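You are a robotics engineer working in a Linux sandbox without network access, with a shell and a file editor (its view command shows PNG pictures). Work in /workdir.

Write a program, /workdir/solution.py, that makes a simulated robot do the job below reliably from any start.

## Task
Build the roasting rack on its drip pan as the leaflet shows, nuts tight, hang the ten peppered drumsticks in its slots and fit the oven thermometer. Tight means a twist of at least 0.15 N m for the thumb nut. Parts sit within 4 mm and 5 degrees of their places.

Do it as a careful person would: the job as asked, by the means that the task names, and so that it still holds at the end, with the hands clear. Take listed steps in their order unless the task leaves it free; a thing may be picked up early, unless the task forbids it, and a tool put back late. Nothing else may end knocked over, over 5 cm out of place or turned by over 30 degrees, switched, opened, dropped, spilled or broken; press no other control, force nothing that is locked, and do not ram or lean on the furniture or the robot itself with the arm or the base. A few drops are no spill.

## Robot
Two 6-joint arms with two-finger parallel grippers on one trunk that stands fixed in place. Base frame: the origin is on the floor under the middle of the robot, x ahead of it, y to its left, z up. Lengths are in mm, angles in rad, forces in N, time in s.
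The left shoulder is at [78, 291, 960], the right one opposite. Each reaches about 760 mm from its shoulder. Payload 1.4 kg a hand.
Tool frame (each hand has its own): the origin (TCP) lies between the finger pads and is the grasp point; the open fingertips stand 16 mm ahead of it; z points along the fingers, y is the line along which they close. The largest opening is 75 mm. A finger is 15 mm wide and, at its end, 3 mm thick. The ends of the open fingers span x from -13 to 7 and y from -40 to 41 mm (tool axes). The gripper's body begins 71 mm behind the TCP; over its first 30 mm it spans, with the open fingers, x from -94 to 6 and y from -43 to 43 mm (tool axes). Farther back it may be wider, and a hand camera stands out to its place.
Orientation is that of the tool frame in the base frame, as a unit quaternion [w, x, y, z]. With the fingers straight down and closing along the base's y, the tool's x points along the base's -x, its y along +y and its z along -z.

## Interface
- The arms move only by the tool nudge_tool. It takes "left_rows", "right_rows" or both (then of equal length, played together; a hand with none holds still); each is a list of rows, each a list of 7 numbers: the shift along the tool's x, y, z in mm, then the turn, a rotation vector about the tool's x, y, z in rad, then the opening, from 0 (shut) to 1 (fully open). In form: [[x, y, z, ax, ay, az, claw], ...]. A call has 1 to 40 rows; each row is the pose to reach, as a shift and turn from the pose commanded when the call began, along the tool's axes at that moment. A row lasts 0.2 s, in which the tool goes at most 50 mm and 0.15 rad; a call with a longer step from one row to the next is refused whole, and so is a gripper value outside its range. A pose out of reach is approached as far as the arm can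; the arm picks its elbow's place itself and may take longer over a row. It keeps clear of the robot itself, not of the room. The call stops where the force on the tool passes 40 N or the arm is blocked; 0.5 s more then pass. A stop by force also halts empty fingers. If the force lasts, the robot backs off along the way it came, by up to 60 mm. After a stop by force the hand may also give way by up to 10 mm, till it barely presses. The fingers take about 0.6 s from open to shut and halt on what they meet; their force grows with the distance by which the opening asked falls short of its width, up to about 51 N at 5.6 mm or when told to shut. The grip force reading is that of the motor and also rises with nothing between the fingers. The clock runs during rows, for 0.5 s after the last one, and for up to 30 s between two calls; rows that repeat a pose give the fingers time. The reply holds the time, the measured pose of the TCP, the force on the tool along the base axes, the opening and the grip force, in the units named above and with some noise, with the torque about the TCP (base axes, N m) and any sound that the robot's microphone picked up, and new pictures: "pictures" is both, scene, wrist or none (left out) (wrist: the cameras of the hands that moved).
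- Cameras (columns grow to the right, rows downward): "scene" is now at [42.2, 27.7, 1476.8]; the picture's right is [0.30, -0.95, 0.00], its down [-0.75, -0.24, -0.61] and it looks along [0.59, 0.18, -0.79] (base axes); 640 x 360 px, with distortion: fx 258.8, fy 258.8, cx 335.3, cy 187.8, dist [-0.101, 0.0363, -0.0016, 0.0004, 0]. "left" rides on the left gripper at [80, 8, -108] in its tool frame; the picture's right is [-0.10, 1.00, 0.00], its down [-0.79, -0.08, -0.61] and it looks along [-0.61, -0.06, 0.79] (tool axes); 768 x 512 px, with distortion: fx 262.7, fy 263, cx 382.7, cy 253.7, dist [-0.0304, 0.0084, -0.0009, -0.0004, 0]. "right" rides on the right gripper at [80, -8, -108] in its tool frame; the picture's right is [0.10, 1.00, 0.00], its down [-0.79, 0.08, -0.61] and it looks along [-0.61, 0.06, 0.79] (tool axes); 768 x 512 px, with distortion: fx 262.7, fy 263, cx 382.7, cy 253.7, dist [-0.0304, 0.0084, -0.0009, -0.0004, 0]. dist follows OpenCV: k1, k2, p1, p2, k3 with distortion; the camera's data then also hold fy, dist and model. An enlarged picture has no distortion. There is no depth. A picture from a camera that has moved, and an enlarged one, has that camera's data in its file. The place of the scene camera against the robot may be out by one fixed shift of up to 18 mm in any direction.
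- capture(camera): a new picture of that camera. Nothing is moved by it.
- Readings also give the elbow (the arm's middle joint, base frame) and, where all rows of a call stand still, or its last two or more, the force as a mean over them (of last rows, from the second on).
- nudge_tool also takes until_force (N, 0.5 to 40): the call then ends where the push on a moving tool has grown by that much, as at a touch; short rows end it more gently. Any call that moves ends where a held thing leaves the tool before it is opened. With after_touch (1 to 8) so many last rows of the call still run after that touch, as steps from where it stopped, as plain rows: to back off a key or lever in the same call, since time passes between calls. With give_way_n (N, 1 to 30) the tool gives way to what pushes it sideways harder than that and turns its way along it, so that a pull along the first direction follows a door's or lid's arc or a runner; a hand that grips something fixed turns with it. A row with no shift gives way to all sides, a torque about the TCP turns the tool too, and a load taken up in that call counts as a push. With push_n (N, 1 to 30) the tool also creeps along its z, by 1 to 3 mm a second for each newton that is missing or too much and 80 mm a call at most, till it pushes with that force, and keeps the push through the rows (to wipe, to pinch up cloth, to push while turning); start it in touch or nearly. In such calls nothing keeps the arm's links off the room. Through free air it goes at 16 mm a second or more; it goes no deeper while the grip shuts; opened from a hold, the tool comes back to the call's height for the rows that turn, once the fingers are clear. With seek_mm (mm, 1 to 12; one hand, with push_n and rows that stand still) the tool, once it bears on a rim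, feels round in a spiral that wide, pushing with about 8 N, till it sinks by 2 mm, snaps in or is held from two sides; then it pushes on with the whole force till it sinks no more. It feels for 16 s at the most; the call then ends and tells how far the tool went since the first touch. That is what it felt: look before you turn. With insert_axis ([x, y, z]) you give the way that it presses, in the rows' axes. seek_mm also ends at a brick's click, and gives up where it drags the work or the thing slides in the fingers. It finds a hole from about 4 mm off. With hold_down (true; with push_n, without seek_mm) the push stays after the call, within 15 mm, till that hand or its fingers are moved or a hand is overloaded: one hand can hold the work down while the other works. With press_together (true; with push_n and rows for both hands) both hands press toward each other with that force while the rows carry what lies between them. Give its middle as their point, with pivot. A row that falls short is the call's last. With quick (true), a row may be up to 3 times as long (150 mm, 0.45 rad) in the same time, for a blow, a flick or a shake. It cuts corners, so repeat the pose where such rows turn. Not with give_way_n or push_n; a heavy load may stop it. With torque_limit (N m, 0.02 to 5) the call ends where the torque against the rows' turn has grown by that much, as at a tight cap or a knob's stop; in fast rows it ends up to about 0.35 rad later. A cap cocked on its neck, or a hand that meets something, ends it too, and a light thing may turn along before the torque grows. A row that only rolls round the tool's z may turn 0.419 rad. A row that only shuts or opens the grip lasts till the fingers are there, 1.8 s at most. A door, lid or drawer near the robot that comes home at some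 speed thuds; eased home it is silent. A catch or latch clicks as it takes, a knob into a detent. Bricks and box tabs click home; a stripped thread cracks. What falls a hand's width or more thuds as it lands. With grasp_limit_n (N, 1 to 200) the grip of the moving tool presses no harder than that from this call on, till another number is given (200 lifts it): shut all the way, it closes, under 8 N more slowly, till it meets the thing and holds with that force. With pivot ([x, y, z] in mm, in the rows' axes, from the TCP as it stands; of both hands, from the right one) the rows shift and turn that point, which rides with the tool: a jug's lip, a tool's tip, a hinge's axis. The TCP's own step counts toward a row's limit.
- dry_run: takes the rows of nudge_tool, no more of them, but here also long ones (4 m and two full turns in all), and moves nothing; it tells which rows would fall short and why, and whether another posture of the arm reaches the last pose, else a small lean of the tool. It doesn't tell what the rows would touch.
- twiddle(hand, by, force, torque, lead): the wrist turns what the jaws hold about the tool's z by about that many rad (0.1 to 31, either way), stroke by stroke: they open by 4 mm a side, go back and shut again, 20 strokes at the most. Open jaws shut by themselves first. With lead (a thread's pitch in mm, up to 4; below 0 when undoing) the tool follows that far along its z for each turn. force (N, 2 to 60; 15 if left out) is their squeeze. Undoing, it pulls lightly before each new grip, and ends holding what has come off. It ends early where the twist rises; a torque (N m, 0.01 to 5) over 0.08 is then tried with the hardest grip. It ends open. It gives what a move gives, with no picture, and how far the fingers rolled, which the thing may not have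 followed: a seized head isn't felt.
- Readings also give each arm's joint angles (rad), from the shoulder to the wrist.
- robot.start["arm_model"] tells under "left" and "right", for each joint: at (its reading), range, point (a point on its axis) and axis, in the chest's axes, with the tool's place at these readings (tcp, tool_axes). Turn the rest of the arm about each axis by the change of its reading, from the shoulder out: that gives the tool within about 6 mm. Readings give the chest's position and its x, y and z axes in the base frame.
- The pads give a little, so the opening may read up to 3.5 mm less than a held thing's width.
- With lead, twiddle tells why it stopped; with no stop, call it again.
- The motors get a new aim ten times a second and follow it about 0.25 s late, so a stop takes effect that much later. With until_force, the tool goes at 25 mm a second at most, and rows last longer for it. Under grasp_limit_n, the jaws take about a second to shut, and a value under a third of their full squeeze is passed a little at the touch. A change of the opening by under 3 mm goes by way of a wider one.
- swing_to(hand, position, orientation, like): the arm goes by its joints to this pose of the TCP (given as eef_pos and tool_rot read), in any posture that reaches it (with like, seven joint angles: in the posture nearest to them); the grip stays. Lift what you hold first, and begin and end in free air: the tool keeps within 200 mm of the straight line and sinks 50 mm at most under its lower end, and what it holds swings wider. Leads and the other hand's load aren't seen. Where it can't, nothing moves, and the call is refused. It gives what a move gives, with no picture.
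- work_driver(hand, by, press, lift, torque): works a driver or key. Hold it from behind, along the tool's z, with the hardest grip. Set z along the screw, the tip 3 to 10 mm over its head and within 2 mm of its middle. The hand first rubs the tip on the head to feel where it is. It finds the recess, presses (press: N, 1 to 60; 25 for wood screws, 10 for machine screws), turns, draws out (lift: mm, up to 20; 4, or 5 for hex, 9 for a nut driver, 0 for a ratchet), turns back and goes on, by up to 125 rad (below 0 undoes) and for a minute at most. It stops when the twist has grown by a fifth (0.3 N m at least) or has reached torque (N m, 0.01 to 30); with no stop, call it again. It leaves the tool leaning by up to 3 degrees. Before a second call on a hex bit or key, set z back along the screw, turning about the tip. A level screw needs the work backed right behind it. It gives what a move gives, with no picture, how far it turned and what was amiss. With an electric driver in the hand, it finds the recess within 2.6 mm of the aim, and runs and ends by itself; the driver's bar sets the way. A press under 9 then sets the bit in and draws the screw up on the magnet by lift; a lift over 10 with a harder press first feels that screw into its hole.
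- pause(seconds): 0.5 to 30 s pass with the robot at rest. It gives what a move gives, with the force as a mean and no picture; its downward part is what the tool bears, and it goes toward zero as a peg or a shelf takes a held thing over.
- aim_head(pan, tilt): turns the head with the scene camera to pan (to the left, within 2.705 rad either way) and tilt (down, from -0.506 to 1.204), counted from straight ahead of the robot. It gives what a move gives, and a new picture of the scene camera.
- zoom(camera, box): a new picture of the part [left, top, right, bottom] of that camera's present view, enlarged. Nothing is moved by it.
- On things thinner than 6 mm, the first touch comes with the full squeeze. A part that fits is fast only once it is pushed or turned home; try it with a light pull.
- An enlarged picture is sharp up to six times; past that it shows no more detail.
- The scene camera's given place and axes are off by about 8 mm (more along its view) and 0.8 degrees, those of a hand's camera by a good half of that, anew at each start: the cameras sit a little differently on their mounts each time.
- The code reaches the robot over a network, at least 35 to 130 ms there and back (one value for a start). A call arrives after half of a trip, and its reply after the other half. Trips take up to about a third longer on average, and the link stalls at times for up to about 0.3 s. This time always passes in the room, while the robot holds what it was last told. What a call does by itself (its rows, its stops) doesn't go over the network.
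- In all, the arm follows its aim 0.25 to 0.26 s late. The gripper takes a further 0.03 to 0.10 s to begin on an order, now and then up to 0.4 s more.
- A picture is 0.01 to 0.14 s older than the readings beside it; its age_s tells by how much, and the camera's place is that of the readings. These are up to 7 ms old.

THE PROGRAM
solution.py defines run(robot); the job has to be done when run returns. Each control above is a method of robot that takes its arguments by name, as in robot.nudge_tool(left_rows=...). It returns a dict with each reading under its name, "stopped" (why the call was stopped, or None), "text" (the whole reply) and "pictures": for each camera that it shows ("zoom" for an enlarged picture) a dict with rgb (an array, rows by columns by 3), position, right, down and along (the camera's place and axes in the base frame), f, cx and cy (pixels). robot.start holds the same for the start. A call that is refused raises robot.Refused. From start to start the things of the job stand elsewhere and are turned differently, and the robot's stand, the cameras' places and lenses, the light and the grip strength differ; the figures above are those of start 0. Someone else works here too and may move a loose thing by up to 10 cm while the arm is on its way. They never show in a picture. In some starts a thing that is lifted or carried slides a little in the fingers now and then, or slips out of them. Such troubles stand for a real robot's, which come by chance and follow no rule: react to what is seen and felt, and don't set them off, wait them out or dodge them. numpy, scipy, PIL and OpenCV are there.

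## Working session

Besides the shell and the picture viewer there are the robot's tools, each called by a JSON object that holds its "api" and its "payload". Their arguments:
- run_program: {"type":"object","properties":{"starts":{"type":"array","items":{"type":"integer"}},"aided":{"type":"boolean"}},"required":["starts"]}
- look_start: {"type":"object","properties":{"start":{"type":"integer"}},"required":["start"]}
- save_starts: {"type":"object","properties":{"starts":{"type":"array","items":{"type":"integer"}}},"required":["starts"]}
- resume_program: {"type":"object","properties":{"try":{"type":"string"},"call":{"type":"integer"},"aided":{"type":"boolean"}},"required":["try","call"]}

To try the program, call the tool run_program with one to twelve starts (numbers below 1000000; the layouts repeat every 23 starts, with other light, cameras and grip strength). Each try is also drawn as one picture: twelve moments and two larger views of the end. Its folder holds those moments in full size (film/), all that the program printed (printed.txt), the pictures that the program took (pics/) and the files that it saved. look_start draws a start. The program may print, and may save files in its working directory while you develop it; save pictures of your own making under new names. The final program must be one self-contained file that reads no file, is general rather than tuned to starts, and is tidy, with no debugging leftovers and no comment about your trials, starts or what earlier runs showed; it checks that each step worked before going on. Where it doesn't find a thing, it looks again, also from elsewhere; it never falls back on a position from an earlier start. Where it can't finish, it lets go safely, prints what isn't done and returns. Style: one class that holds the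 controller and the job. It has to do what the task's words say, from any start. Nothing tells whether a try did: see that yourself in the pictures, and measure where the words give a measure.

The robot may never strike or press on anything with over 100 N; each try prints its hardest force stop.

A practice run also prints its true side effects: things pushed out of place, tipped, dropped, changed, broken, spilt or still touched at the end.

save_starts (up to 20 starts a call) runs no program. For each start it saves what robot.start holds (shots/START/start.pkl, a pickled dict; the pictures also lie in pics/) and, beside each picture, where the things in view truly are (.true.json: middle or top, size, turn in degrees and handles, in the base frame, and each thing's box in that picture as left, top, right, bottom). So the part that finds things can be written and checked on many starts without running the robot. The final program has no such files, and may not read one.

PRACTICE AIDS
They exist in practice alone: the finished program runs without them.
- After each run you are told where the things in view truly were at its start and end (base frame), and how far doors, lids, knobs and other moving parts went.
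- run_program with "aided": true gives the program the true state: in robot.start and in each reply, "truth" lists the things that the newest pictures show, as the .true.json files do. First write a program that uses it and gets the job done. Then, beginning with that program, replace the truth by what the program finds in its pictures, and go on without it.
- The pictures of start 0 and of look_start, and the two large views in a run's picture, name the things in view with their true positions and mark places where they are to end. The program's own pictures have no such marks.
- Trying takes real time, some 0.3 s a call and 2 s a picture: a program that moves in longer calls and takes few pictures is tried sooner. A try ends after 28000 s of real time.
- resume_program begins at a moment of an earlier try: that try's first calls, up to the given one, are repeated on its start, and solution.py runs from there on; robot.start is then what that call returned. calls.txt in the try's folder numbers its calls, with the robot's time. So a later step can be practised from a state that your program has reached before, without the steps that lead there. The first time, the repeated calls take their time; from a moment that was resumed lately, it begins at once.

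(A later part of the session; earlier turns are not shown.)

```bash
cd /workdir; cat src/h_job.py
```

```text
    # The job

    def get_ready(self):
        """Finds the kit and measures the errors of both arms."""
        self.parts, self.obstacles = [], {}
        for hand in HANDS:
            pose = self.tool(hand)
            pose[2, 3] = max(pose[2, 3], 1005)
            self.slide(hand, pose, step=30)
        self.park()
        self.find_site()
        self.place_room()
        self.overview((PLATE, DRUMSTICK, LEG, POST, THERMOMETER, NUT))
        self.obstacles["unexplored"] = [block((-210, -600, 700), (600, 600, 920))]
        for hand in HANDS:
            self.calibrate(hand)
            self.park()
        del self.obstacles["unexplored"]
        self.place_room()

    def make_room(self):
        """Takes nuts that lie close to the pan, where the rack would bar the way to them, to a free place."""
        for _ in range(6):
            close = [nut for nut in self.known(NUT) if distances(nut.pose[None, :3, 3], self.obstacles["pan"])[0] < 38]
            move = close and self.move_aside(close[0], frame((0, 0, MAT_TOP)))
            if not move:
                break
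            if self.pick_up(move):
                self.set_down(move.hand, move.end, move.place)
        self.forget(self.known(NUT))

    def push_in(self, kind, goal):
        """Fits a leg, a nut or the thermometer, which go into their places from above."""
        hand, tool = self.bring(kind, goal)
        self.mate(hand, goal, tool)
        self.confirm(self.let_go(hand, goal, fitted=True), goal)

    def fit_plate(self, goal):
        """Puts the plate over the four studs, with the head's camera watching it; where a stud stops it, it is tried elsewhere."""
        on_studs, misses = shifted(goal, STUD_LENGTH * UP), []
        hand, tool = self.bring(PLATE, goal)
        self.travel(hand, shifted(self.carrying(hand, on_studs, tool), 24 * UP))
        view = self.face(RACK)
        self.sight_plate(hand, view)
        for _ in range(25):
            aim = nudged(on_studs, best_guess(self.random, goal[:3, 3] - view.pose[:3, 3], HOLES, misses))
            for _ in range(4):
                tool = self.carrying(hand, aim, tool)
                self.settle(hand, shifted(tool, 5 * UP), 0, tries=1)
                holes = self.sight_plate(hand, view)
                if np.linalg.norm((holes - placed(aim, HOLES) - 5 * UP) * [1, 1, 0.2], axis=1).max() < 0.75:
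                    break
            misses.append((holes - placed(on_studs, HOLES))[:, :2])
            self.plumb(hand, tool, 5, -10)
            if self.sight_plate(hand, view)[:, 2].max() < on_studs[2, 3] - 5:
                self.plumb(hand, tool, -10, -STUD_LENGTH - 6, step=4)
                self.confirm(self.let_go(hand, goal, fitted=True), goal)
                self.forget(self.known(THERMOMETER))
                return
            self.plumb(hand, tool, -10, 14, step=5)
        raise Trouble("the plate does not go over the studs")

    def hang_drumstick(self, goal):
        """Gets a drumstick to hang straight, slides its shank into the slot from the side, and sets its knuckle down on the plate."""
        hand, tool = self.bring(DRUMSTICK, goal)
        arm, outward = self.arms[hand], np.array([0, np.sign(goal[1, 3]), 0])
        if np.linalg.norm(self.held(hand)[:3, 3] - goal[:3, 3]) < 35:
            tool = self.carrying(hand, goal, self.tool(hand))
        else:
            tool = self.straightened(hand, goal, tool)
            self.glide(hand, shifted(tool, 62 * outward + 16 * UP))
            if (tool @ arm.hold)[2, 2] < np.cos(8 * DEG):
                for squeeze in (LOOSE_SQUEEZE, LOOSE_SQUEEZE, DRUMSTICK.squeeze):
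                    self.set_jaws(hand, 0, squeeze)
            tool = self.straightened(hand, goal, tool)
            if (tool @ arm.hold)[2, 2] < np.cos(14 * DEG):
                raise Trouble("a drumstick hangs askew")
            self.slide(hand, shifted(tool, 38 * outward + 16 * UP), step=8)
        # Let go, a drumstick that hangs askew slides toward its thick end; any drumstick tends to slide outward.
        aim = shifted(tool, 20 * (tool @ arm.hold)[:3, 2] * [1, 1, 0] - 0.7 * outward)

        def miss():
            return np.linalg.norm(knuckle_of((self.tool(hand) - aim) @ arm.hold)[:2])

        for lift in (15, 19, 12, 17):
            self.slide(hand, shifted(tool, lift * UP), step=6)
            self.look(hand)
            if miss() < 11:
                self.settle(hand, shifted(aim, 1.5 * UP), 1.0, [knuckle_of(arm.hold)], height=0.5)
                self.check_grip(hand)
                if miss() < 5:
                    return self.confirm(self.let_go(hand, frame(goal[:3, 3], spin(2, heading_of(tool))), fitted=True), goal)
                self.slide(hand, shifted(self.tool(hand), 15 * UP), step=6)
            self.slide(hand, shifted(tool, 38 * outward + 18 * UP), step=8)
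        raise Trouble("a drumstick does not go into its slot")

    def done(self, kind, goal):
        part = self.occupant(kind, goal)
        return part is not None and (kind is not NUT or part.tight)

    def fit(self, kind, goal):
        """Does one step of the leaflet."""
        if self.occupant(kind, goal):
            self.confirm(self.occupant(kind, goal), goal)
        elif kind in (PLATE, DRUMSTICK, THERMOMETER) and self.missing(kind):
            self.reclaim(kind, goal)
        if not self.occupant(kind, goal):
            self.find((NUT, THERMOMETER) if kind is NUT else (kind,))
            if kind is PLATE:
                self.fit_plate(goal)
            elif kind is DRUMSTICK:
                self.hang_drumstick(goal)
            else:
                self.push_in(kind, shifted(goal, THREAD_LENGTH * UP) if kind is NUT else goal)
        if kind is NUT:
            self.tighten(self.occupant(NUT, goal), goal)

    def inspect(self):
        """Looks over the finished rack; a part that is not in its place goes off the record of what is done."""
        for kind, goal in STEPS[len(CORNERS):]:
            self.confirm(self.occupant(kind, goal), goal)
        self.park()

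    def insist(self, step, *arguments):
        """Does a step, and after a trouble clears the hands and does it again."""
        for arm in self.arms.values():
            arm.spurned = []
        for attempts_left in reversed(range(ATTEMPTS)):
            try:
                return step(*arguments)
            except self.troubles:
                self.recover()
                if not attempts_left:
                    raise

    def complete(self):
        for kind, goal in STEPS:
            if not self.done(kind, goal):
                self.insist(self.fit, kind, goal)

    def work(self):
        try:
            self.insist(self.get_ready)
            with suppress(*self.troubles):
                self.insist(self.make_room)
            self.complete()
            for _ in range(ATTEMPTS):
                with suppress(*self.troubles):
                    self.inspect()
                    print("The rack is built, with its nuts tight, the drumsticks hung and the thermometer fitted.")
                    return
                self.complete()
            raise Trouble("the rack does not pass its last inspection")
        except self.troubles as trouble:
            left = [kind.name for kind, goal in STEPS if not self.done(kind, goal)]
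            print("Stopped, since %s. Not done: %s." % (trouble, ", ".join("%d %s" % (left.count(name), name) for name in dict.fromkeys(left))))
```

```bash
cd /workdir; cat src/g_handle.py
```

```text
    # Handling

    def backed_off(self, tools, distance):
        """Tool poses drawn back, half along the fingers and half upward."""
        return shifted(tools, distance * unit(UP - tools[..., :3, 2]))

    def standing_off(self, hand, tool):
        """The tool pose drawn back so far that the hand is well clear of everything, if it can be."""
        tools = self.backed_off(tool, np.array([[50], [65], [80], [95]]))
        joints, gaps = self.solve(hand, tools), np.full(len(tools), -np.inf)
        reached = self.margin(hand, joints) > 0.04
        if reached.any():
            gaps[reached] = self.clearance(hand, joints[reached], self.boxes(), self.arms[hand].opening)
        return tools[np.argmax(np.minimum(gaps, 14))]

    def awkwardness(self, tools):
        """The camera has to look down on the work, and level jaws are best."""
        return 30 * np.maximum(tools[..., 2, :3] @ CAMERA_AXIS + 0.4, 0) ** 2 + 2 * np.abs(tools[..., 2, 1])

    def hold_costs(self, kind, poses, skip=(), rise=32, taking=False):
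        """For each pose of a part, and each hold of either hand: the cost of that hold, and the tool's pose."""
        holds = kind.holds
        alike = poses[:, None] @ frame(axes=spin(2, np.arange(kind.alike) * 2 * np.pi / kind.alike))
        tools = alike[:, None] @ (holds.takes if taking else holds.tools)[:, None]
        widths = np.broadcast_to(holds.widths[:, None], tools.shape[:3])
        likely = (tools[..., 2, 2] < -0.1) & (np.abs(tools[..., 2, 1]) < 0.72) & np.isfinite(holds.costs)[:, None]
        boxes, results = self.boxes(skip=skip), []
        for hand in HANDS:
            costs = np.full(tools.shape[:3], np.inf)
            for k, width in zip(*grid(np.arange(len(poses)), np.unique(holds.widths))):
                chosen = likely[k] & (widths[k] == width)
                if chosen.any():
                    some = tools[k, chosen]
                    ways = np.stack([shifted(some, 2 * (width < 5) * UP), shifted(some, rise * UP), self.backed_off(some, 50)], 1)
                    hidden = sum(~in_sight(middle_of(kind, poses[k]), placed(self.backed_off(some, back), [CAMERA_PLACE])[:, 0], boxes)
                                 for back in (50, 80))
                    strain = self.strain(hand, ways, boxes, width + JAW_ROOM, spare=0.03 if taking else 0.07)
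                    costs[k, chosen] = strain + self.awkwardness(some) + (3 if taking else 1.5) * hidden
            best = costs.argmin(2)
            results.append((costs.min(2) + holds.costs / 2, np.take_along_axis(tools, best[..., None, None, None], 2)[:, :, 0]))
        return [np.concatenate(each, 1) for each in zip(*results)]

    def slot_strain(self, hand, tools, goal, skip=()):
        ways = np.stack([shifted(tools, 7 * UP), shifted(tools, (0, 60 * np.sign(goal[1, 3]), 9)), self.backed_off(tools, 50)], 1)
        return self.strain(hand, ways, self.boxes(skip=skip), 28 + JAW_ROOM) + self.awkwardness(tools)

    def slot_costs(self, goal, skip):
        """The same for a drumstick in its slot. It swings in the fingers, so every hold leads to the hand's best pose."""
        heading, lean = grid(np.arange(0, 360, 7.5) * DEG, np.arange(0, 80, 10) * DEG)
        tools = knuckle_holds(knuckle_of(goal), heading, lean)
        costs = np.array([self.slot_strain(hand, tools, goal, skip) for hand in HANDS]) + 3 * np.abs(np.cos(heading))
        count = len(DRUMSTICK.holds.costs)
        return np.repeat(costs.min(1), count)[None], np.repeat(tools[costs.argmin(1)], count, 0)[None]

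    def straightened(self, hand, goal, tool):
        """A tool pose at a slot, turned from this one, as far as there is room, till the held drumstick hangs straight."""
        self.check_hold(hand)
        righting, shares = np.cross((tool @ self.arms[hand].hold)[:3, 2], UP), np.linspace(0, 1, 9)
        tools = np.array([self.carrying(hand, goal, nudged(tool, np.r_[0, 0, 0, share * righting])) for share in shares])
        return tools[np.argmin(self.slot_strain(hand, tools, goal) + (righting @ righting) * ((1 - shares) / 0.035) ** 2)]

    def stops(self, kind, goal):
        """Poses in which a part can be set down, away from a goal."""
        if kind is LEG:
            return np.array([socket for socket in SOCKETS if np.linalg.norm(socket - goal) > 10
                             and not self.occupant(LEG, socket) and not self.occupant(LEG, socket, fitted=False)])
        if kind not in (NUT, THERMOMETER):
            return ()
        spots = np.vstack([self.ground((-120, -520), (121, -519), 30), self.ground((-120, -390), (121, 391), 30)])
        spots = spots[spots[:, 2] < PAN_FLOOR]
        spots = spots[distances(spots + 12 * UP, self.boxes(skip=("ground", "robot"))) > (40 if kind is NUT else 70)]
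        for spot, gap in [(goal[:3, 3], 170)] + [(spot, 55) for _, spot in self.vain_spots]:
            spots = spots[np.linalg.norm(spots - spot, axis=1) > gap]
        chosen = []
        for hand, out in zip(*grid(HANDS, (260, 360, 460))) if len(spots) else ():
            reach = np.linalg.norm(spots[:, :2] - self.shoulder(hand)[:2, 3], axis=1)
            chosen.append(np.argmin(np.abs(reach - out) + 0.15 * np.abs(spots[:, 1]) + 500 * (spots[:, 1] * MIRROR[hand] > 0)))
        poses = [posed(kind, spot + height * UP, spin(2, heading * DEG) @ spin(1, tilt * DEG))
                 for spot in spots[sorted(set(chosen))] for tilt, height, headings in kind.rests[:3]
                 for heading in range(0, 360, 30 if tilt % 180 else 360)]
        return np.array(poses + [frame((x, 0, PLATE_TOP)) for x in (-100, -55, 55) if kind is NUT and self.plate_boxes()])

    def next_move(self, kind, goal):
        """The first move that takes a part to a goal.

        Where no one hold serves well all the way, the part is set down at stops and taken anew."""
        astray = self.occupant(kind, goal, fitted=False)
        parts, skip = ([astray], (astray,)) if astray else (self.known(kind), ())
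        if not parts:
            raise Trouble("no %s is in sight" % kind.name)
        taking, tools = map(np.concatenate, zip(*(self.hold_costs(kind, part.pose[None], (part,), taking=True) for part in parts)))
        if kind is DRUMSTICK:
            (onward,), (ends,) = self.slot_costs(goal, skip)
            taking += [[20.0 * (part.pose[1, 3] * goal[1, 3] < 0)] for part in parts]
            if astray:
                taking, tools = self.slot_costs(shifted(astray.pose, 3 * UP), skip)
        else:
            (onward,), (ends,) = self.hold_costs(kind, goal[None], skip, kind.depth + 14)
        places, final = np.repeat(goal[None], len(onward), 0), ~np.tile(kind.holds.aslant & (kind is DRUMSTICK and not astray), 2)
        stops = self.stops(kind, goal)
        if len(stops) and taking.min() + onward.min() + 2 * REGRASP_COST < (taking + onward).min():
            costs, halts = self.hold_costs(kind, stops, rise=45 if kind is LEG else 32)
            # A part that is set down a step or two off its resting tilt settles by itself.
            runs, offsets = np.arange(len(onward)).reshape(-1, 36), np.array([0] if kind is LEG else [0, 1, -1, 2, -2])
            steps, askew = np.array([np.roll(runs, offset, 1).ravel() for offset in offsets]), 3 * offsets[:, None] ** 2
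            for _ in range(3):
                setting = costs[:, steps] + askew + (costs + onward).min(1)[:, None, None] + REGRASP_COST
                stop, step = np.divmod(setting.reshape(-1, len(onward)).argmin(0), len(offsets))
                better = np.flatnonzero(setting.min((0, 1)) < onward)
                onward[better], places[better], final[better] = setting.min((0, 1))[better], stops[stop[better]], False
                ends[better] = halts[stop[better], steps[step[better], better]]
        which, best = divmod(np.argmin(taking + onward), len(onward))
        if taking[which, best] + onward[best] == np.inf:
            return self.clearing_move(parts)
        return planned(parts[which], best, tools[which, best], ends[best], places[best], final[best])

    def move_aside(self, part, place):
        """A move that takes a small loose part away from a place, if there is one."""
        stops = self.stops(part.kind, place)
        if len(stops):
            (taking,), (tools,) = self.hold_costs(part.kind, part.pose[None], (part,), taking=True)
            costs, halts = self.hold_costs(part.kind, stops)
            stop, best = divmod(np.argmin(costs + taking), len(taking))
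            if costs[stop, best] + taking[best] < np.inf:
                return planned(part, best, tools[best], halts[stop, best], stops[stop], False)
        return None

    def clearing_move(self, blocked):
        """A move that takes a small loose part out of the way of one of these parts."""
        for part in blocked:
            for other in self.known(THERMOMETER) + self.known(NUT):
                near = other is not part and np.linalg.norm(middle_of(other.kind, other.pose) - part.pose[:3, 3]) < 140
                move = near and self.move_aside(other, part.pose)
                if move:
                    return move
        for part in blocked:
            self.give_up(part)
        raise Trouble("no %s is within reach" % blocked[0].kind.name)

    def lift_way(self, move, pose):
        """Tool poses that lift a part off its pose. A drumstick is drawn up over its thick end till it hangs,
        with the hand leaning a little less than it will at the slot."""
        hand, kind, tool = move.hand, move.part.kind, self.tool(move.hand)
        if kind is not DRUMSTICK or pose[2, 2] > 0.7:
            return self.reachable(hand, shifted(tool, np.linspace(0, kind.lift, kind.lift // 8 + 2)[:, None] * UP))
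        knuckle = knuckle_of(pose)
        inward, outward = unit((self.shoulder(hand)[:3, 3] - knuckle) * [1, 1, 0]), unit(pose[:3, 2] * [-1, -1, 0])
        pull, aside, lean = grid((0, 30, 60, 90), np.arange(-30, 31, 15) * DEG, np.arange(-10, 60, 10) * DEG)
        ends = knuckle_holds(knuckle + 75 * outward + 162 * UP + pull[:, None] * inward, heading_of(tool) + aside, lean)
        changes = np.array([difference(end, tool) for end in ends])
        ways = np.array([[nudged(tool, change * share ** np.array([1.6, 1.6, 1, 1, 1, 1])) for share in np.linspace(0, 1, 17)]
                         for change in changes])
        costs = self.strain(hand, ways[:, 4::2], self.boxes(), 28, least=0.5)
        costs += pull / 40 + 2 * np.abs(aside) + 4 * np.abs(lean + 0.12 - lean_of(move.end))
        if costs.min() == np.inf:
            raise Trouble("there is no room to lift a drumstick")
        return ways[costs.argmin()]

    def pick_up(self, move):
        """Takes a part as planned; False if it turns out to lie elsewhere."""
        hand, part, kind = move.hand, move.part, move.part.kind
        arm, before = self.arms[hand], part.pose
        self.park(but=hand)
        arm.opening = move.width + JAW_ROOM
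        self.travel(hand, self.standing_off(hand, move.tool))
        if not self.close_look(hand, part):
            return False
        grip = frame(move.height * UP)
        shift, (old, new) = (part.pose @ grip - before @ grip)[:3, 3], (before[:3, 2], part.pose[:3, 2])
        if np.linalg.norm(shift) > 10 or old @ new < np.cos(9 * DEG):
            return False
        yaw = np.cross(old, new)[2] if abs(old[2]) < 0.9 else difference(part.pose, before)[5] * (kind.alike < 8)
        tool = nudged(move.tool, np.r_[shift * [1, 1, 1 if kind is NUT else 0.5], 0, 0, yaw])
        self.slide(hand, self.backed_off(tool, 8), step=12)
        self.settle(hand, tool, 1.5)
        if move.width < 5 and (part.pose @ grip)[2, 3] < MAT_TOP + 10:
            # For a thin part that lies this low, the fingers go right down to the ground, half shut.
            self.set_jaws(hand, move.width + 7)
            self.slide(hand, shifted(tool, -4 * UP), step=2, learn=0)
        width = self.set_jaws(hand, 0, kind.squeeze)
        if not -4.5 < width - move.width < 3 or width < 0.4:
            self.forget([part] if width < 0.3 * move.width else [])
            raise Trouble("the fingers shut to %.1f mm on a %s" % (width, kind.name))
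        # The pads centre the part and square it up.
        hold = inverse(self.tool(hand)) @ part.pose @ grip
        hold[1, 3] = 0
        squared = hold[1, :3] * (np.abs(hold[1, :3]) > 0.7 if kind is LEG or abs(hold[1, 2]) > 0.7 else [1, 1, 0])
        arm.hold = nudged(hold, np.r_[0, 0, 0, np.cross(hold[:3, :3] @ squared, [0, 1, 0])]) @ inverse(grip)
        arm.source, part.pose = part.pose, None
        try:
            arm.lifted = self.lift_way(move, arm.source)
        except Trouble:
            part.pose = arm.source
            raise
        arm.part, arm.grip_width = part, width
        self.follow(hand, self.solve(hand, arm.lifted))
        self.check_grip(hand)
        return True

    def check_grip(self, hand):
        arm = self.arms[hand]
        if arm.width < 0.6 * arm.grip_width:
            kind = arm.part.kind
            self.forget([arm.part])
            arm.part, self.obstacles["fallen back"] = None, part_boxes(kind, arm.source)
            raise Trouble("a %s slipped out of the fingers" % kind.name)

    def carrying(self, hand, place, tool):
        """The tool pose, near this one, that puts the held part at a place."""
        arm = self.arms[hand]
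        if arm.part.kind is DRUMSTICK:
            return shifted(tool, knuckle_of(place) - knuckle_of(tool @ arm.hold))
        sector = 2 * np.pi / arm.part.kind.alike
        about = (inverse(place) @ tool @ arm.hold)[:2, :2]
        about = np.arctan2(about[1, 0] - about[0, 1], about[0, 0] + about[1, 1])
        about = about if sector < 0.5 else np.round(about / sector) * sector
        return place @ frame(axes=spin(2, about)) @ inverse(arm.hold)

    def let_go(self, hand, pose, fitted=False):
        """Opens the fingers, with the arm's push taken off first, and draws the hand back. Returns the part."""
        arm = self.arms[hand]
        self.slide(hand, self.tool(hand), learn=0)
        part, arm.part = arm.part, None
        part.pose, part.fitted = pose, fitted
        self.draw_back(hand)
        return part

    def draw_back(self, hand):
        arm = self.arms[hand]
        if arm.opening == 0:
            self.set_jaws(hand, arm.width + JAW_ROOM, 200)
        tool = self.tool(hand)
        length = np.linalg.norm(self.standing_off(hand, tool) - tool)
        way = self.backed_off(tool, np.r_[0, 4, np.arange(14, length, 14), length][:, None])
        self.follow(hand, self.solve(hand, self.reachable(hand, way)))

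    def set_down(self, hand, tool, place):
        self.travel(hand, shifted(tool, 25 * UP))
        self.check_grip(hand)
        self.look(hand)
        self.slide(hand, shifted(tool, -3 * UP), step=4, learn=0)
        self.let_go(hand, place)

    def hovering(self, hand, place, tool, variety):
        """A tool pose from which the held part and its place show side by side."""
        kind, tool = self.arms[hand].part.kind, self.carrying(hand, place, tool)
        inward, across = -unit(place[:3, 3] * [1, 1, 0]), unit(tool[:3, 1] * [1, 1, 0])
        aside = np.copysign(26, across @ inward) * across + 20 * (inward - across * (across @ inward))
        share, gap = grid((0, 0.5, 1) if kind is LEG else (0,), np.linspace(8, kind.hover, 6))
        tools = shifted(tool, share[:, None] * aside + (kind.depth + gap[:, None]) * UP)
        joints = self.solve(hand, tools)
        free = self.margin(hand, joints) > 0.03
        free[free] = self.clearance(hand, joints[free], self.boxes(), self.arms[hand].width) > 3
        return tools[np.argmax(free * (gap + 30 * share + variety * self.random.random(len(gap))))]

    def sink(self, hand, tool, depth):
        """From just over the mouth, lowers the held part as long as it gives way. If it is stopped early, it is lifted out again."""
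        arm = self.arms[hand]
        place = tool @ arm.hold
        levels = [depth + 4, *np.linspace(depth - 7, -6, int(depth / 22) + 2)]
        for start, end, step, lag in zip(levels, levels[1:], (2.5, 5, 5, 5, 5), (3.6, 9, 9, 9, 9)):
            self.plumb(hand, tool, start, end, step)
            self.check_grip(hand)
            height = (self.held(hand) - place)[2, 3]
            if height > end + lag:
                break
        sunk = height < min(depth / 2, 13)
        if sunk and arm.part.kind is NUT:
            self.check_hold(hand)
            *aside, height = (self.held(hand) - place)[:3, 3]
            sunk = height < 0.6 * depth and np.hypot(*aside) < 3.2
        if not sunk:
            self.plumb(hand, tool, end, depth + 7, 7)
        return sunk

    def mate(self, hand, place, tool):
        """Lowers the held part into or over its place; where it is stopped at the mouth, it is lifted and tried elsewhere."""
        arm, depth, misses = self.arms[hand], self.arms[hand].part.kind.depth, []
        for attempt in range(arm.part.kind.tries):
            self.travel(hand, self.hovering(hand, place, tool, 20 * attempt))
            tip = arm.hold[:3, 3]
            view = self.check_hold(hand)
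            misses = misses if np.linalg.norm(arm.hold[:3, 3] - tip) < 2 else []
            seat = self.sight_mouth(hand, view, place)
            self.glide(hand, shifted(self.carrying(hand, seat, tool), (depth + 9) * UP))
            for _ in range(4):
                guess = best_guess(self.random, seat[:3, 3] - view.pose[:3, 3], np.zeros((1, 3)), misses)
                tool = self.carrying(hand, nudged(seat, guess), tool)
                self.settle(hand, shifted(tool, (depth + 4) * UP), 0.6, [arm.hold[:3, 3]], height=0.25)
                misses.append([(self.held(hand) - seat)[:2, 3]])
                if self.sink(hand, tool, depth):
                    return
        raise Trouble("a %s does not go into its place" % arm.part.kind.name)

    def bring(self, kind, goal):
        """Picks up a part with a hold that serves at the goal; returns the hand and the tool's pose there."""
        for _ in range(10):
            move = self.next_move(kind, goal)
            if not self.pick_up(move):
                continue
            if move.final:
                return move.hand, move.end
            if move.part.kind is LEG:
                self.mate(move.hand, move.place, move.end)
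                self.let_go(move.hand, move.place)
            elif move.part.kind is DRUMSTICK:
                self.lay_nearer(move.hand)
            else:
                self.set_down(move.hand, move.end, move.place)
        raise Trouble("a %s cannot be got into a hold that serves" % kind.name)

    def put_back(self, hand):
        """Returns the held part to where it was taken from."""
        arm = self.arms[hand]
        self.check_grip(hand)
        if arm.part.kind is LEG and arm.source[2, 2] > 0.9:
            self.mate(hand, arm.source, arm.lifted[0])
        else:
            self.glide(hand, arm.lifted[-1])
            self.follow(hand, self.solve(hand, arm.lifted[::-1]), learn=0)
        self.let_go(hand, arm.source)

    def lay_nearer(self, hand):
        """Lays a drumstick that the jaws could only take aslant beside the pan, where they can take it square."""
        arm, side = self.arms[hand], -MIRROR[hand]
        x, y = grid(np.arange(-130, 71, 20), (146, 175, 205))
        yaw = -side * np.pi / 2 - np.arctan2(arm.source[1, 2], arm.source[0, 2])
        motions = frame(np.c_[x, side * y, np.full(len(x), MAT_TOP + 14)], spin(2, yaw)) @ frame(-knuckle_of(arm.source))
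        costs = self.strain(hand, motions[:, None] @ arm.lifted[::4], self.boxes(), 28 + JAW_ROOM, least=0.5) + np.hypot(x + 20, y - 146) / 60
        balls = part_balls(DRUMSTICK, arm.source)
        costs[(distances(placed(motions, balls[:, :3]), self.boxes(skip=("ground",))) - balls[:, 3]).min(1) < 12] = np.inf
        if costs.min() == np.inf:
            raise Trouble("there is no room to lay a drumstick down")
        arm.source, arm.lifted = motions[costs.argmin()] @ arm.source, motions[costs.argmin()] @ arm.lifted
        self.put_back(hand)

    def recover(self):
        """Gets both hands empty and clear of the work."""
        for hand, arm in self.arms.items():
            arm.spurned.append(arm.aim)
            for _ in range(2):
                with suppress(*self.troubles):
                    if arm.part is not None:
                        self.put_back(hand)
            if arm.part is not None:
                self.forget([arm.part])
                arm.part = None
            with suppress(*self.troubles):
                if arm.opening == 0 or self.clearance(hand, self.joints(hand), self.boxes(), arm.width) < 10:
                    self.draw_back(hand)
        with suppress(*self.troubles):
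            self.park()
            if "pan" in self.obstacles and "unexplored" not in self.obstacles:
                self.survey(RACK)
        self.obstacles.pop("fallen back", None)

    # Screwing

    def stroke_plan(self, nut, seat):
        """The hand, its lean and the two headings of the longest clockwise stroke round a nut on its stud."""
        plans = []
        for hand, lean in zip(*grid(HANDS, np.arange(0, 70, 10) * DEG)):
            way = seat[:3, 3] - self.shoulder(hand)[:3, 3]
            headings = np.arctan2(way[1], way[0]) + np.arange(93, -94, -3) * DEG
            ways = shifted(nut_holds(seat, headings, lean)[:, None], np.array([[4], [12]]) * UP)
            free = np.isfinite(self.strain(hand, ways, self.boxes(skip=(nut,)), NUT_OPENING, least=3))
            free &= self.margin(hand, self.solve(hand, ways)).min(1) > 0.12
            plans += [Record(hand=str(hand), seat=seat, drift=np.zeros(3), lean=lean, step=0.24 if lean else 0.4,
                             first=headings[start], last=headings[end - 1])
                      for start, end in np.flatnonzero(np.diff(np.r_[0, free, 0])).reshape(-1, 2) if end > start + 5]
        if not plans:
            raise Trouble("no hand can turn a nut")
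        return max(plans, key=lambda plan: plan.first - plan.last - 0.8 * plan.lean)

    def go_round(self, plan, start, end, step, **options):
        """Swings the tool round a nut from one heading to another."""
        headings = start + (end - start) * eased(int(abs(end - start) / step) + 1)
        self.follow(plan.hand, self.solve(plan.hand, nut_holds(shifted(plan.seat, plan.drift), headings, plan.lean)), **options)

    def follow_nut(self, plan, nut, angle):
        """After a stroke by this angle: counts it, and takes the middle of the strokes toward where the nut has drawn the hand."""
        if not 18 < self.arms[plan.hand].width < 28:
            raise Trouble("the fingers miss a nut")
        nut.pose = shifted(nut.pose, (0.08 - angle) / (2 * np.pi) * THREAD_PITCH * UP)
        drawn = placed(self.tool(plan.hand), [(-2, 0, 9)])[0] - plan.seat[:3, 3]
        plan.drift = np.clip(plan.drift + 0.4 * (drawn - plan.drift) * [1, 1, 0], -4, 4)

    def swing_back(self, plan):
        here = plan.first + (heading_of(self.tool(plan.hand)) - plan.first + 1.5 * np.pi) % (2 * np.pi) - 1.5 * np.pi
        self.go_round(plan, here, plan.first, plan.step, quick=True, opening=NUT_OPENING, grasp_limit_n=200)

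    def run_down(self, plan, nut):
        """Turns a nut down till it is nearly seated, in quick strokes with a grip that would slip on a seated one."""
        while True:
            angle = min(plan.first - plan.last, (nut.pose[2, 3] - PLATE_TOP - LAST_THREAD) / THREAD_PITCH * 2 * np.pi)
            if angle < 0.25:
                return
            try:
                self.go_round(plan, plan.first, plan.first - angle, plan.step, learn=0, quick=True, opening=0, grasp_limit_n=RUNNING_SQUEEZE)
            except Trouble:
                return self.swing_back(plan)
            self.follow_nut(plan, nut, angle)
            self.swing_back(plan)

    def test_stroke(self, plan, nut, idle=None):
        """A slow stroke, which gives the twist read at each of its steps.

        Without the twists of an idle stroke it is idle itself; with them it grips, and ends once the nut resists."""
        hand, twists = plan.hand, []
        headings = np.linspace(plan.first, max(plan.last, plan.first - 1.3), 4)
        self.settle(hand, nut_holds(shifted(plan.seat, plan.drift), plan.first, plan.lean), 1.5, tries=2)
        if idle is not None:
            self.set_jaws(hand, 0, TESTING_SQUEEZE)
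        for k, (start, end) in enumerate(zip(headings, headings[1:])):
            self.go_round(plan, start, end, 0.13, learn=0)
            twists.append(self.arms[hand].torque[2])
            if idle is not None and twists[k] > idle[k] + TIGHT_TWIST:
                break
        if idle is not None:
            self.follow_nut(plan, nut, plan.first - end)
        self.swing_back(plan)
        return np.array(twists)

    def tighten(self, nut, seat):
        """Runs a nut down its stud, and turns it on until, twice in a row, it resists a twist well over the one asked for."""
        plan = self.stroke_plan(nut, seat)
        hand, start = plan.hand, nut_holds(seat, plan.first, plan.lean)
        self.park(but=hand)
        self.arms[hand].opening = NUT_OPENING
        self.travel(hand, self.backed_off(start, 32))
        self.look(hand)
        self.slide(hand, shifted(start, 6 * UP), step=8)
        idle, resisted = self.test_stroke(plan, nut), 0
        while resisted < 2 and nut.pose[2, 3] > PLATE_TOP - 2 * THREAD_PITCH:
            if not resisted:
                self.run_down(plan, nut)
            twists = self.test_stroke(plan, nut, idle)
            resisted = resisted + 1 if twists[-1] > idle[len(twists) - 1] + TIGHT_TWIST else 0
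        nut.pose, nut.tight = seat, resisted == 2
        self.draw_back(hand)
        height = self.confirm(nut, seat).pose[2, 3] - PLATE_TOP
        if height > 3 or not nut.tight:
            # A nut that is still high and turns freely has not caught the thread, and is put on anew.
            nut.pose, nut.fitted, nut.tight = shifted(seat, height * UP), nut.tight or height < 4.5, False
            raise Trouble("a nut does not come tight")
```

```bash
cd /workdir; cat dev/dbg.py; cat dev/t109.py
```

```text
import pickle, base64, zlib, time, traceback, os
np.set_printoptions(precision=1,suppress=True,linewidth=170)
LAY={0: [440, 495, 635, -286], 1: [440, 395, 609, -346], 2: [440, 495, 635, -196], 3: [440, 395, 619, -311], 4: [440, 445, 530, -255], 5: [490, 495, 289, -444], 6: [390, 395, 541, -346], 7: [390, 495, 269, -222], 8: [490, 395, 669, -457], 9: [490, 395, 657, -372], 10: [490, 345, 781, -470], 11: [490, 345, 324, -424], 12: [490, 295, 326, -383], 13: [490, 395, 496, -505], 14: [440, 345, 269, -382], 15: [490, 295, 571, -380], 16: [490, 345, 766, -437], 17: [490, 395, 683, -329], 18: [390, 445, 606, -130], 19: [490, 345, 670, -356], 20: [440, 395, 568, -503], 21: [490, 395, 338, -317], 22: [390, 445, 557, -348]}
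LAST=['']
def _logged(f):
    def g(*a,**k):
        r=f(*a,**k); LAST[0]='%d %.2f'%(r.hits,r.share); return r
    return g
fit_edges=_logged(fit_edges); refit=_logged(refit)
class TimeUp(BaseException): pass
class Debug(RackBuilder):
    cap=1e9; keeping=True
    def layout(s):
        k=np.array([v for nm in('plate','therm') for v in ([t['centre'] for t in s.truth if nm in t['name']]+[[np.nan]*3])[0][:2]])
        n=min(LAY,key=lambda n:np.nansum(np.abs(k-LAY[n]))); return n if np.nansum(np.abs(k-LAY[n]))<6 else -1
    def __init__(s,robot):
        s.n=0; s.t=0; s.tag=''; s.pending=[]; s.logf=open('log.txt','w'); os.makedirs('v',exist_ok=True); s.truth={}; s.true_pan=None
        if robot.start['t']<1:
            RackBuilder.__init__(s,robot)
            for t in s.truth:
                if 'plate' in t['name']: s.true_pan=np.array([t['centre'][0],t['centre'][1]-365,0])
        s.robot=robot; s.troubles=(Trouble,robot.Refused)
        for st in RESUME:
            st=pickle.loads(zlib.decompress(base64.b64decode(st)))
            if all(np.linalg.norm(st['arms'][h].read[:3,3]-robot.start[h+'_eef_pos'])<1.5 for h in HANDS) and abs(st['t']-robot.start['t'])<60:
                s.__dict__.update(st); s.note(robot.start); s.say('resumed at',s.n)
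                for p in s.parts: p.kind=globals()[p.kind.upper()]
                break
        else:
            assert not RESUME or robot.start['t']<1,'no state'
    def say(s,*a):
        print('[%d %.0fs]'%(s.n,s.t),*a,file=s.logf,flush=True)
    def note(s,r):
        s.t=r.get('t',s.t)
        if r.get('truth'): s.truth=r['truth']
        return RackBuilder.note(s,r)
    def call(s,control,**k):
        s.flush()
        if s.t>s.cap: raise TimeUp
        try: r=RackBuilder.call(s,control,**k)
        except s.robot.Refused as e: s.say('  REFUSED',control,str(e)[:200]); raise
        s.n+=1
        extra=[l[:230] for l in r['text'].split('\n') if l and not l.startswith(('t:','left_','right_','chest','head','left joints allow','right joints allow','picture','Picture'))]
        if control not in('capture','zoom','aim_head') and (r.get('stopped') or extra): s.say('  !',control,extra or r.get('stopped'))
        return r
    def keep(s,v,cam):
        if s.keeping: s.pending.append((v,cam,s.n,s.tag))
        return v
    def flush(s):
        for v,cam,n,tag in s.pending:
            d=dict(png=cv2.imencode('.jpg',v.image[...,::-1],[1,95])[1],focal=v.focal,centre=v.centre,pose=v.pose,cam=cam,tag=tag,t=s.t,gains=s.gains[cam],mask=None if v.mask is None else cv2.imencode('.png',v.mask)[1])
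            if cam in HANDS: a=s.arms[cam]; d.update(tool=s.tool(cam),width=a.width,hold=None if a.part is None else (a.part.kind.name,inverse(s.tool(cam))@s.held(cam)))
            d['parts']=[(p.kind.name,p.pose) for p in s.parts if p.pose is not None]; d['extra']=getattr(v,'extra',[])
            pickle.dump(d,open('v/%04d.pkl'%n,'wb'))
        s.pending=[]
    def mark(s,kind,pose):
        if s.pending: s.pending[-1][0].extra=getattr(s.pending[-1][0],'extra',[])+[(kind.name,pose)]
    def picture(s,c): return s.keep(RackBuilder.picture(s,c),c)
    def enlarged(s,c,*a,**k): return s.keep(RackBuilder.enlarged(s,c,*a,**k),c)
    def panorama(s,*a,**k): return s.keep(RackBuilder.panorama(s,*a,**k),'scene')
    def desc(s,k,p): return '%s t%.0f y%.0f'%(middle_of(k,p).round(1),np.arccos(np.clip(p[2,2],-1,1))/DEG,np.arctan2(p[1,2],p[0,2])/DEG)
    def hl(s,T): return 'h%d l%d r%d'%(heading_of(T)/DEG,np.arctan2(-T[2,0],-T[2,2])/DEG,np.arcsin(T[2,1])/DEG)
    def overview(s,kinds):
        RackBuilder.overview(s,kinds)
        for k in kinds: s.say('stock',k.name,' '.join(s.desc(k,p.pose) for p in s.known(k)))
    def take_stock(s,view,kind,spots):
        m=s.missing(kind); RackBuilder.take_stock(s,view,kind,spots)
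        if m!=s.missing(kind) and view.image.shape[1]==768: s.say('  hand found',kind.name,s.desc(kind,s.parts[-1].pose))
    def balance(s,c,v): RackBuilder.balance(s,c,v); s.say('gains',c,(s.gains[c]*100).round())
    def follow_pan(s,m): RackBuilder.follow_pan(s,m); p=inverse(s.mat); s.say('PAN',m[:2,3],'%.2f'%(turn_of(m[:3,:3])[2]/DEG),'total',p[:2,3],'%.2f'%(turn_of(p[:3,:3])[2]/DEG))
    def face(s,p): return s.keep(RackBuilder.face(s,p),'scene')
    def reclaim(s,k,g): s.say('  reclaim?'); RackBuilder.reclaim(s,k,g)
    def aim_hand(s,p,*a):
        h=RackBuilder.aim_hand(s,p,*a); s.say('  aim_hand',np.round(p),h); return h
    def fit(s,kind,place):
        s.tag=kind.name; s.say('STEP',kind.name,place[:3,3]); RackBuilder.fit(s,kind,place)
    def pick_up(s,move):
        part=move.part
        s.say('PICK',move.hand,part.kind.name,s.desc(part.kind,part.pose),'at',move.height,'d%.0f'%np.linalg.norm(placed(part.pose,[move.height*UP])[0]-move.tool[:3,3]),s.hl(move.tool),'->',move.place[:3,3].round(),'t%d'%(np.arccos(np.clip(move.place[2,2],-1,1))/DEG),s.hl(move.end))
        r=RackBuilder.pick_up(s,move); s.rep(move.hand,'  picked %s'%r); return r
    def close_look(s,hand,part):
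        r=RackBuilder.close_look(s,hand,part); s.say('  close',r,s.desc(part.kind,part.pose)); return r
    def check_hold(s,hand,*a,**k):
        h=inverse(s.tool(hand))@s.held(hand); v=RackBuilder.check_hold(s,hand,*a,**k); p=s.arms[hand].hold; d=difference(p,h); kind=s.arms[hand].part.kind
        s.mark(kind,s.tool(hand)@p); s.say('  hold',LAST[0],d[:3],d[3:]/DEG,'w',s.arms[hand].width,'tilt %.1f'%(np.arccos(np.clip((s.tool(hand)@p)[2,2],-1,1))/DEG)); return v
    def straightened(s,hand,goal,tool):
        r=RackBuilder.straightened(s,hand,goal,tool); s.say('  straight',s.hl(tool),'->',s.hl(r),'askew %.1f'%(np.arccos(min(1,(r@s.arms[hand].hold)[2,2]))/DEG),'kn',knuckle_of(s.arms[hand].hold)); return r
    def plumb(s,hand,tool,a,b,*r,**k):
        A=s.arms[hand]; pt=A.hold[:,3]; p0=((s.tool(hand)-tool)@pt)[:3]
        RackBuilder.plumb(s,hand,tool,a,b,*r,**k)
        if b<a: s.say('  plumb %.0f>%.0f'%(a,b),'aim',(tool@pt)[:2],'from',p0,'to',((s.tool(hand)-tool)@pt)[:3],'F',A.force.round())
    def sight_mouth(s,hand,view,place):
        p=RackBuilder.sight_mouth(s,hand,view,place); s.say('  mouth',LAST[0],(p-place)[:3,3])
        if s.pending: s.pending[-1][0].extra=[('mouth '+s.arms[hand].part.kind.name,p)]
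        return p
    def true(s,name,near=None):
        out=[(placed(s.mat,[np.array(t['centre'])-s.true_pan])[0].round(1).tolist(),t['yaw'],t['tilt']) for t in s.truth if name in t['name']] if s.true_pan is not None else []
        return out if near is None else sorted(out,key=lambda o:np.linalg.norm(o[0]-near))[:1]
    def sight_plate(s,hand,view):
        pose=s.held(hand); r=RackBuilder.sight_plate(s,hand,view); p=s.held(hand); d=difference(p,pose); s.mark(PLATE,p)
        s.say('  plate',LAST[0],p[:3,3],(turn_of(p[:3,:3])/DEG*100).round()/100,'moved',d[:3],d[3:]/DEG,'top %.1f'%(r[:,2].max()-923)); return r
    def sight_fitted(s,part,camera,view):
        f=RackBuilder.sight_fitted(s,part,camera,view); s.mark(part.kind,f.pose); d=difference(f.pose,part.pose)
        s.say('  fitted',part.kind.name,camera,'%.2f'%f.score,f.pose[:3,3],'off',d[:3],d[3:]/DEG,'TRUE',s.true(part.kind.name,part.pose[:3,3])); return f
    def learn_errors(s,hand,slopes,fit):
        T=s.tool(hand); RackBuilder.learn_errors(s,hand,slopes,fit); d=difference(s.tool(hand),T)
        s.say('  look',hand,fit.hits,'%.2f'%fit.share,d[:3],d[3:]/DEG)
    def look(s,hand,*a,**k):
        v=RackBuilder.look(s,hand,*a,**k)
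        if not v.matched: s.say('  look',hand,'UNMATCHED')
        return v
    def settle(s,hand,goal,tol,tips=((0,0,10),),**k):
        n=s.n; RackBuilder.settle(s,hand,goal,tol,tips,**k)
        if tol and s.n-n>1: s.say('  settle',s.n-n,(placed(s.tool(hand),tips)-placed(goal,tips))[0])
    def recover(s):
        tb=traceback.format_exc().split('\n'); s.say('RECOVER',tb[-2],[l.split(', in ')[-1] for l in tb if ', in ' in l]); RackBuilder.recover(s)
    def stroke_plan(s,nut,seat):
        p=RackBuilder.stroke_plan(s,nut,seat); s.say('  strokes',p.hand,'lean %d from %d span %d'%(p.lean/DEG,p.first/DEG,(p.first-p.last)/DEG)); return p
    def run_down(s,plan,nut):
        s.rounds=[]; z=nut.pose[2,3]
        try: RackBuilder.run_down(s,plan,nut)
        finally: s.say('  run %.1f>%.1f'%(z,nut.pose[2,3]),len(s.rounds)//2,' | '.join(s.rounds[::2][:2]+s.rounds[::2][-5:]))
    def test_stroke(s,plan,nut,idle=None):
        s.rounds=[]; r=RackBuilder.test_stroke(s,plan,nut,idle); s.say('  test','idle' if idle is None else (r[-1]-idle[len(r)-1]).round(2),'z %.2f'%(nut.pose[2,3]-PLATE_TOP),'drift',plan.drift[:2],' | '.join(s.rounds[:-1])); return r
    def lay_nearer(s,hand):
        RackBuilder.lay_nearer(s,hand); s.say('  laid at',s.desc(DRUMSTICK,s.arms[hand].source))
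    def go_round(s,plan,start,end,step,**k):
        RackBuilder.go_round(s,plan,start,end,step,**k); a=s.arms[plan.hand]; tool=s.tool(plan.hand)
        aside=np.linalg.norm((tool - nut_holds(shifted(plan.seat,plan.drift), heading_of(tool), plan.lean))[:2] @ [-2, 0, 9, 1])
        s.rounds.append('T%d l%.0f a%.0f w%.0f'%(a.torque[2]*100,(heading_of(tool)-end+np.pi)%(2*np.pi)/DEG-180,aside,a.width))
    def rep(s,hand,tag,goal=None):
        a=s.arms[hand]; T=s.tool(hand); d=None if goal is None else difference(T,goal)
        s.say(tag,hand,T[:3,3],*(() if goal is None else ('off',d[:3],d[3:]/DEG)),'F',a.force,'w',a.width)
    def checkpoint(s,name):
        s.call('pause',seconds=0.5)
        st={k:v for k,v in s.__dict__.items() if k not in('robot','logf','pending','truth','troubles','cap')}
        for p in s.parts: p.kind=p.kind.name
        blob=pickle.dumps(st)
        for p in s.parts: p.kind=globals()[p.kind.upper()]
        open('cp_%s.txt'%name,'w').write(base64.b64encode(zlib.compress(blob)).decode()); s.say('CHECKPOINT',name,s.n)
    def steps(s,steps):
        for kind,place in steps:
            if not s.done(kind,place): s.insist(s.fit,kind,place)
def run(robot):
    t0=time.time(); s=Debug(robot)
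    try: experiment(s)
    except TimeUp: s.say('TIME UP')
    except Exception:
        s.say(traceback.format_exc()); print(traceback.format_exc()[-300:])
    s.flush(); s.say('END real %.0f cpu %.0f'%(time.time()-t0,time.process_time()))
from mock import *
import mock
b=Mock(16,NUTS.get(16,())); b.quiet=True; b.get_ready()
b.forget(b.known(LEG)+b.known(DRUMSTICK)+b.known(PLATE)+b.known(NUT))
for k,pl in STEPS[:-1]: b.parts.append(Record(kind=k,pose=pl,fitted=True,tight=True,allowance=0))
th=b.known(THERMOMETER)[0]
for q in ((303,-423,760,73,-13),(306,-425,761,73,-13),(308,-422,760,75,-12),(309,-423,759,73,-13),(311,-423,759,73,-13),(314,-423,759,73,-13),(306,-421,768,65,-10),(303,-422,762,88,-17),(287,-417,762,92,-19),(324,-389,747,180,0),(279,-373,763,73,83)):
    p=posed(THERMOMETER,np.array(q[:3]),spin(2,q[4]*DEG)@spin(1,q[3]*DEG)); th.pose=shifted(p,max(0,741-p[2,3])*UP)
    (c,),(T,)=b.hold_costs(THERMOMETER,th.pose[None],(th,),taking=True); H=THERMOMETER.holds; N=len(H.costs)
    print(q,' | '.join('%.1f at %d %s m%.2f'%(c[k],H.heights[k%N],hl(T[k]),b.margin('right',b.solve('right',T[k]))) for k in np.argsort(c)[:3] if c[k]<99))
```

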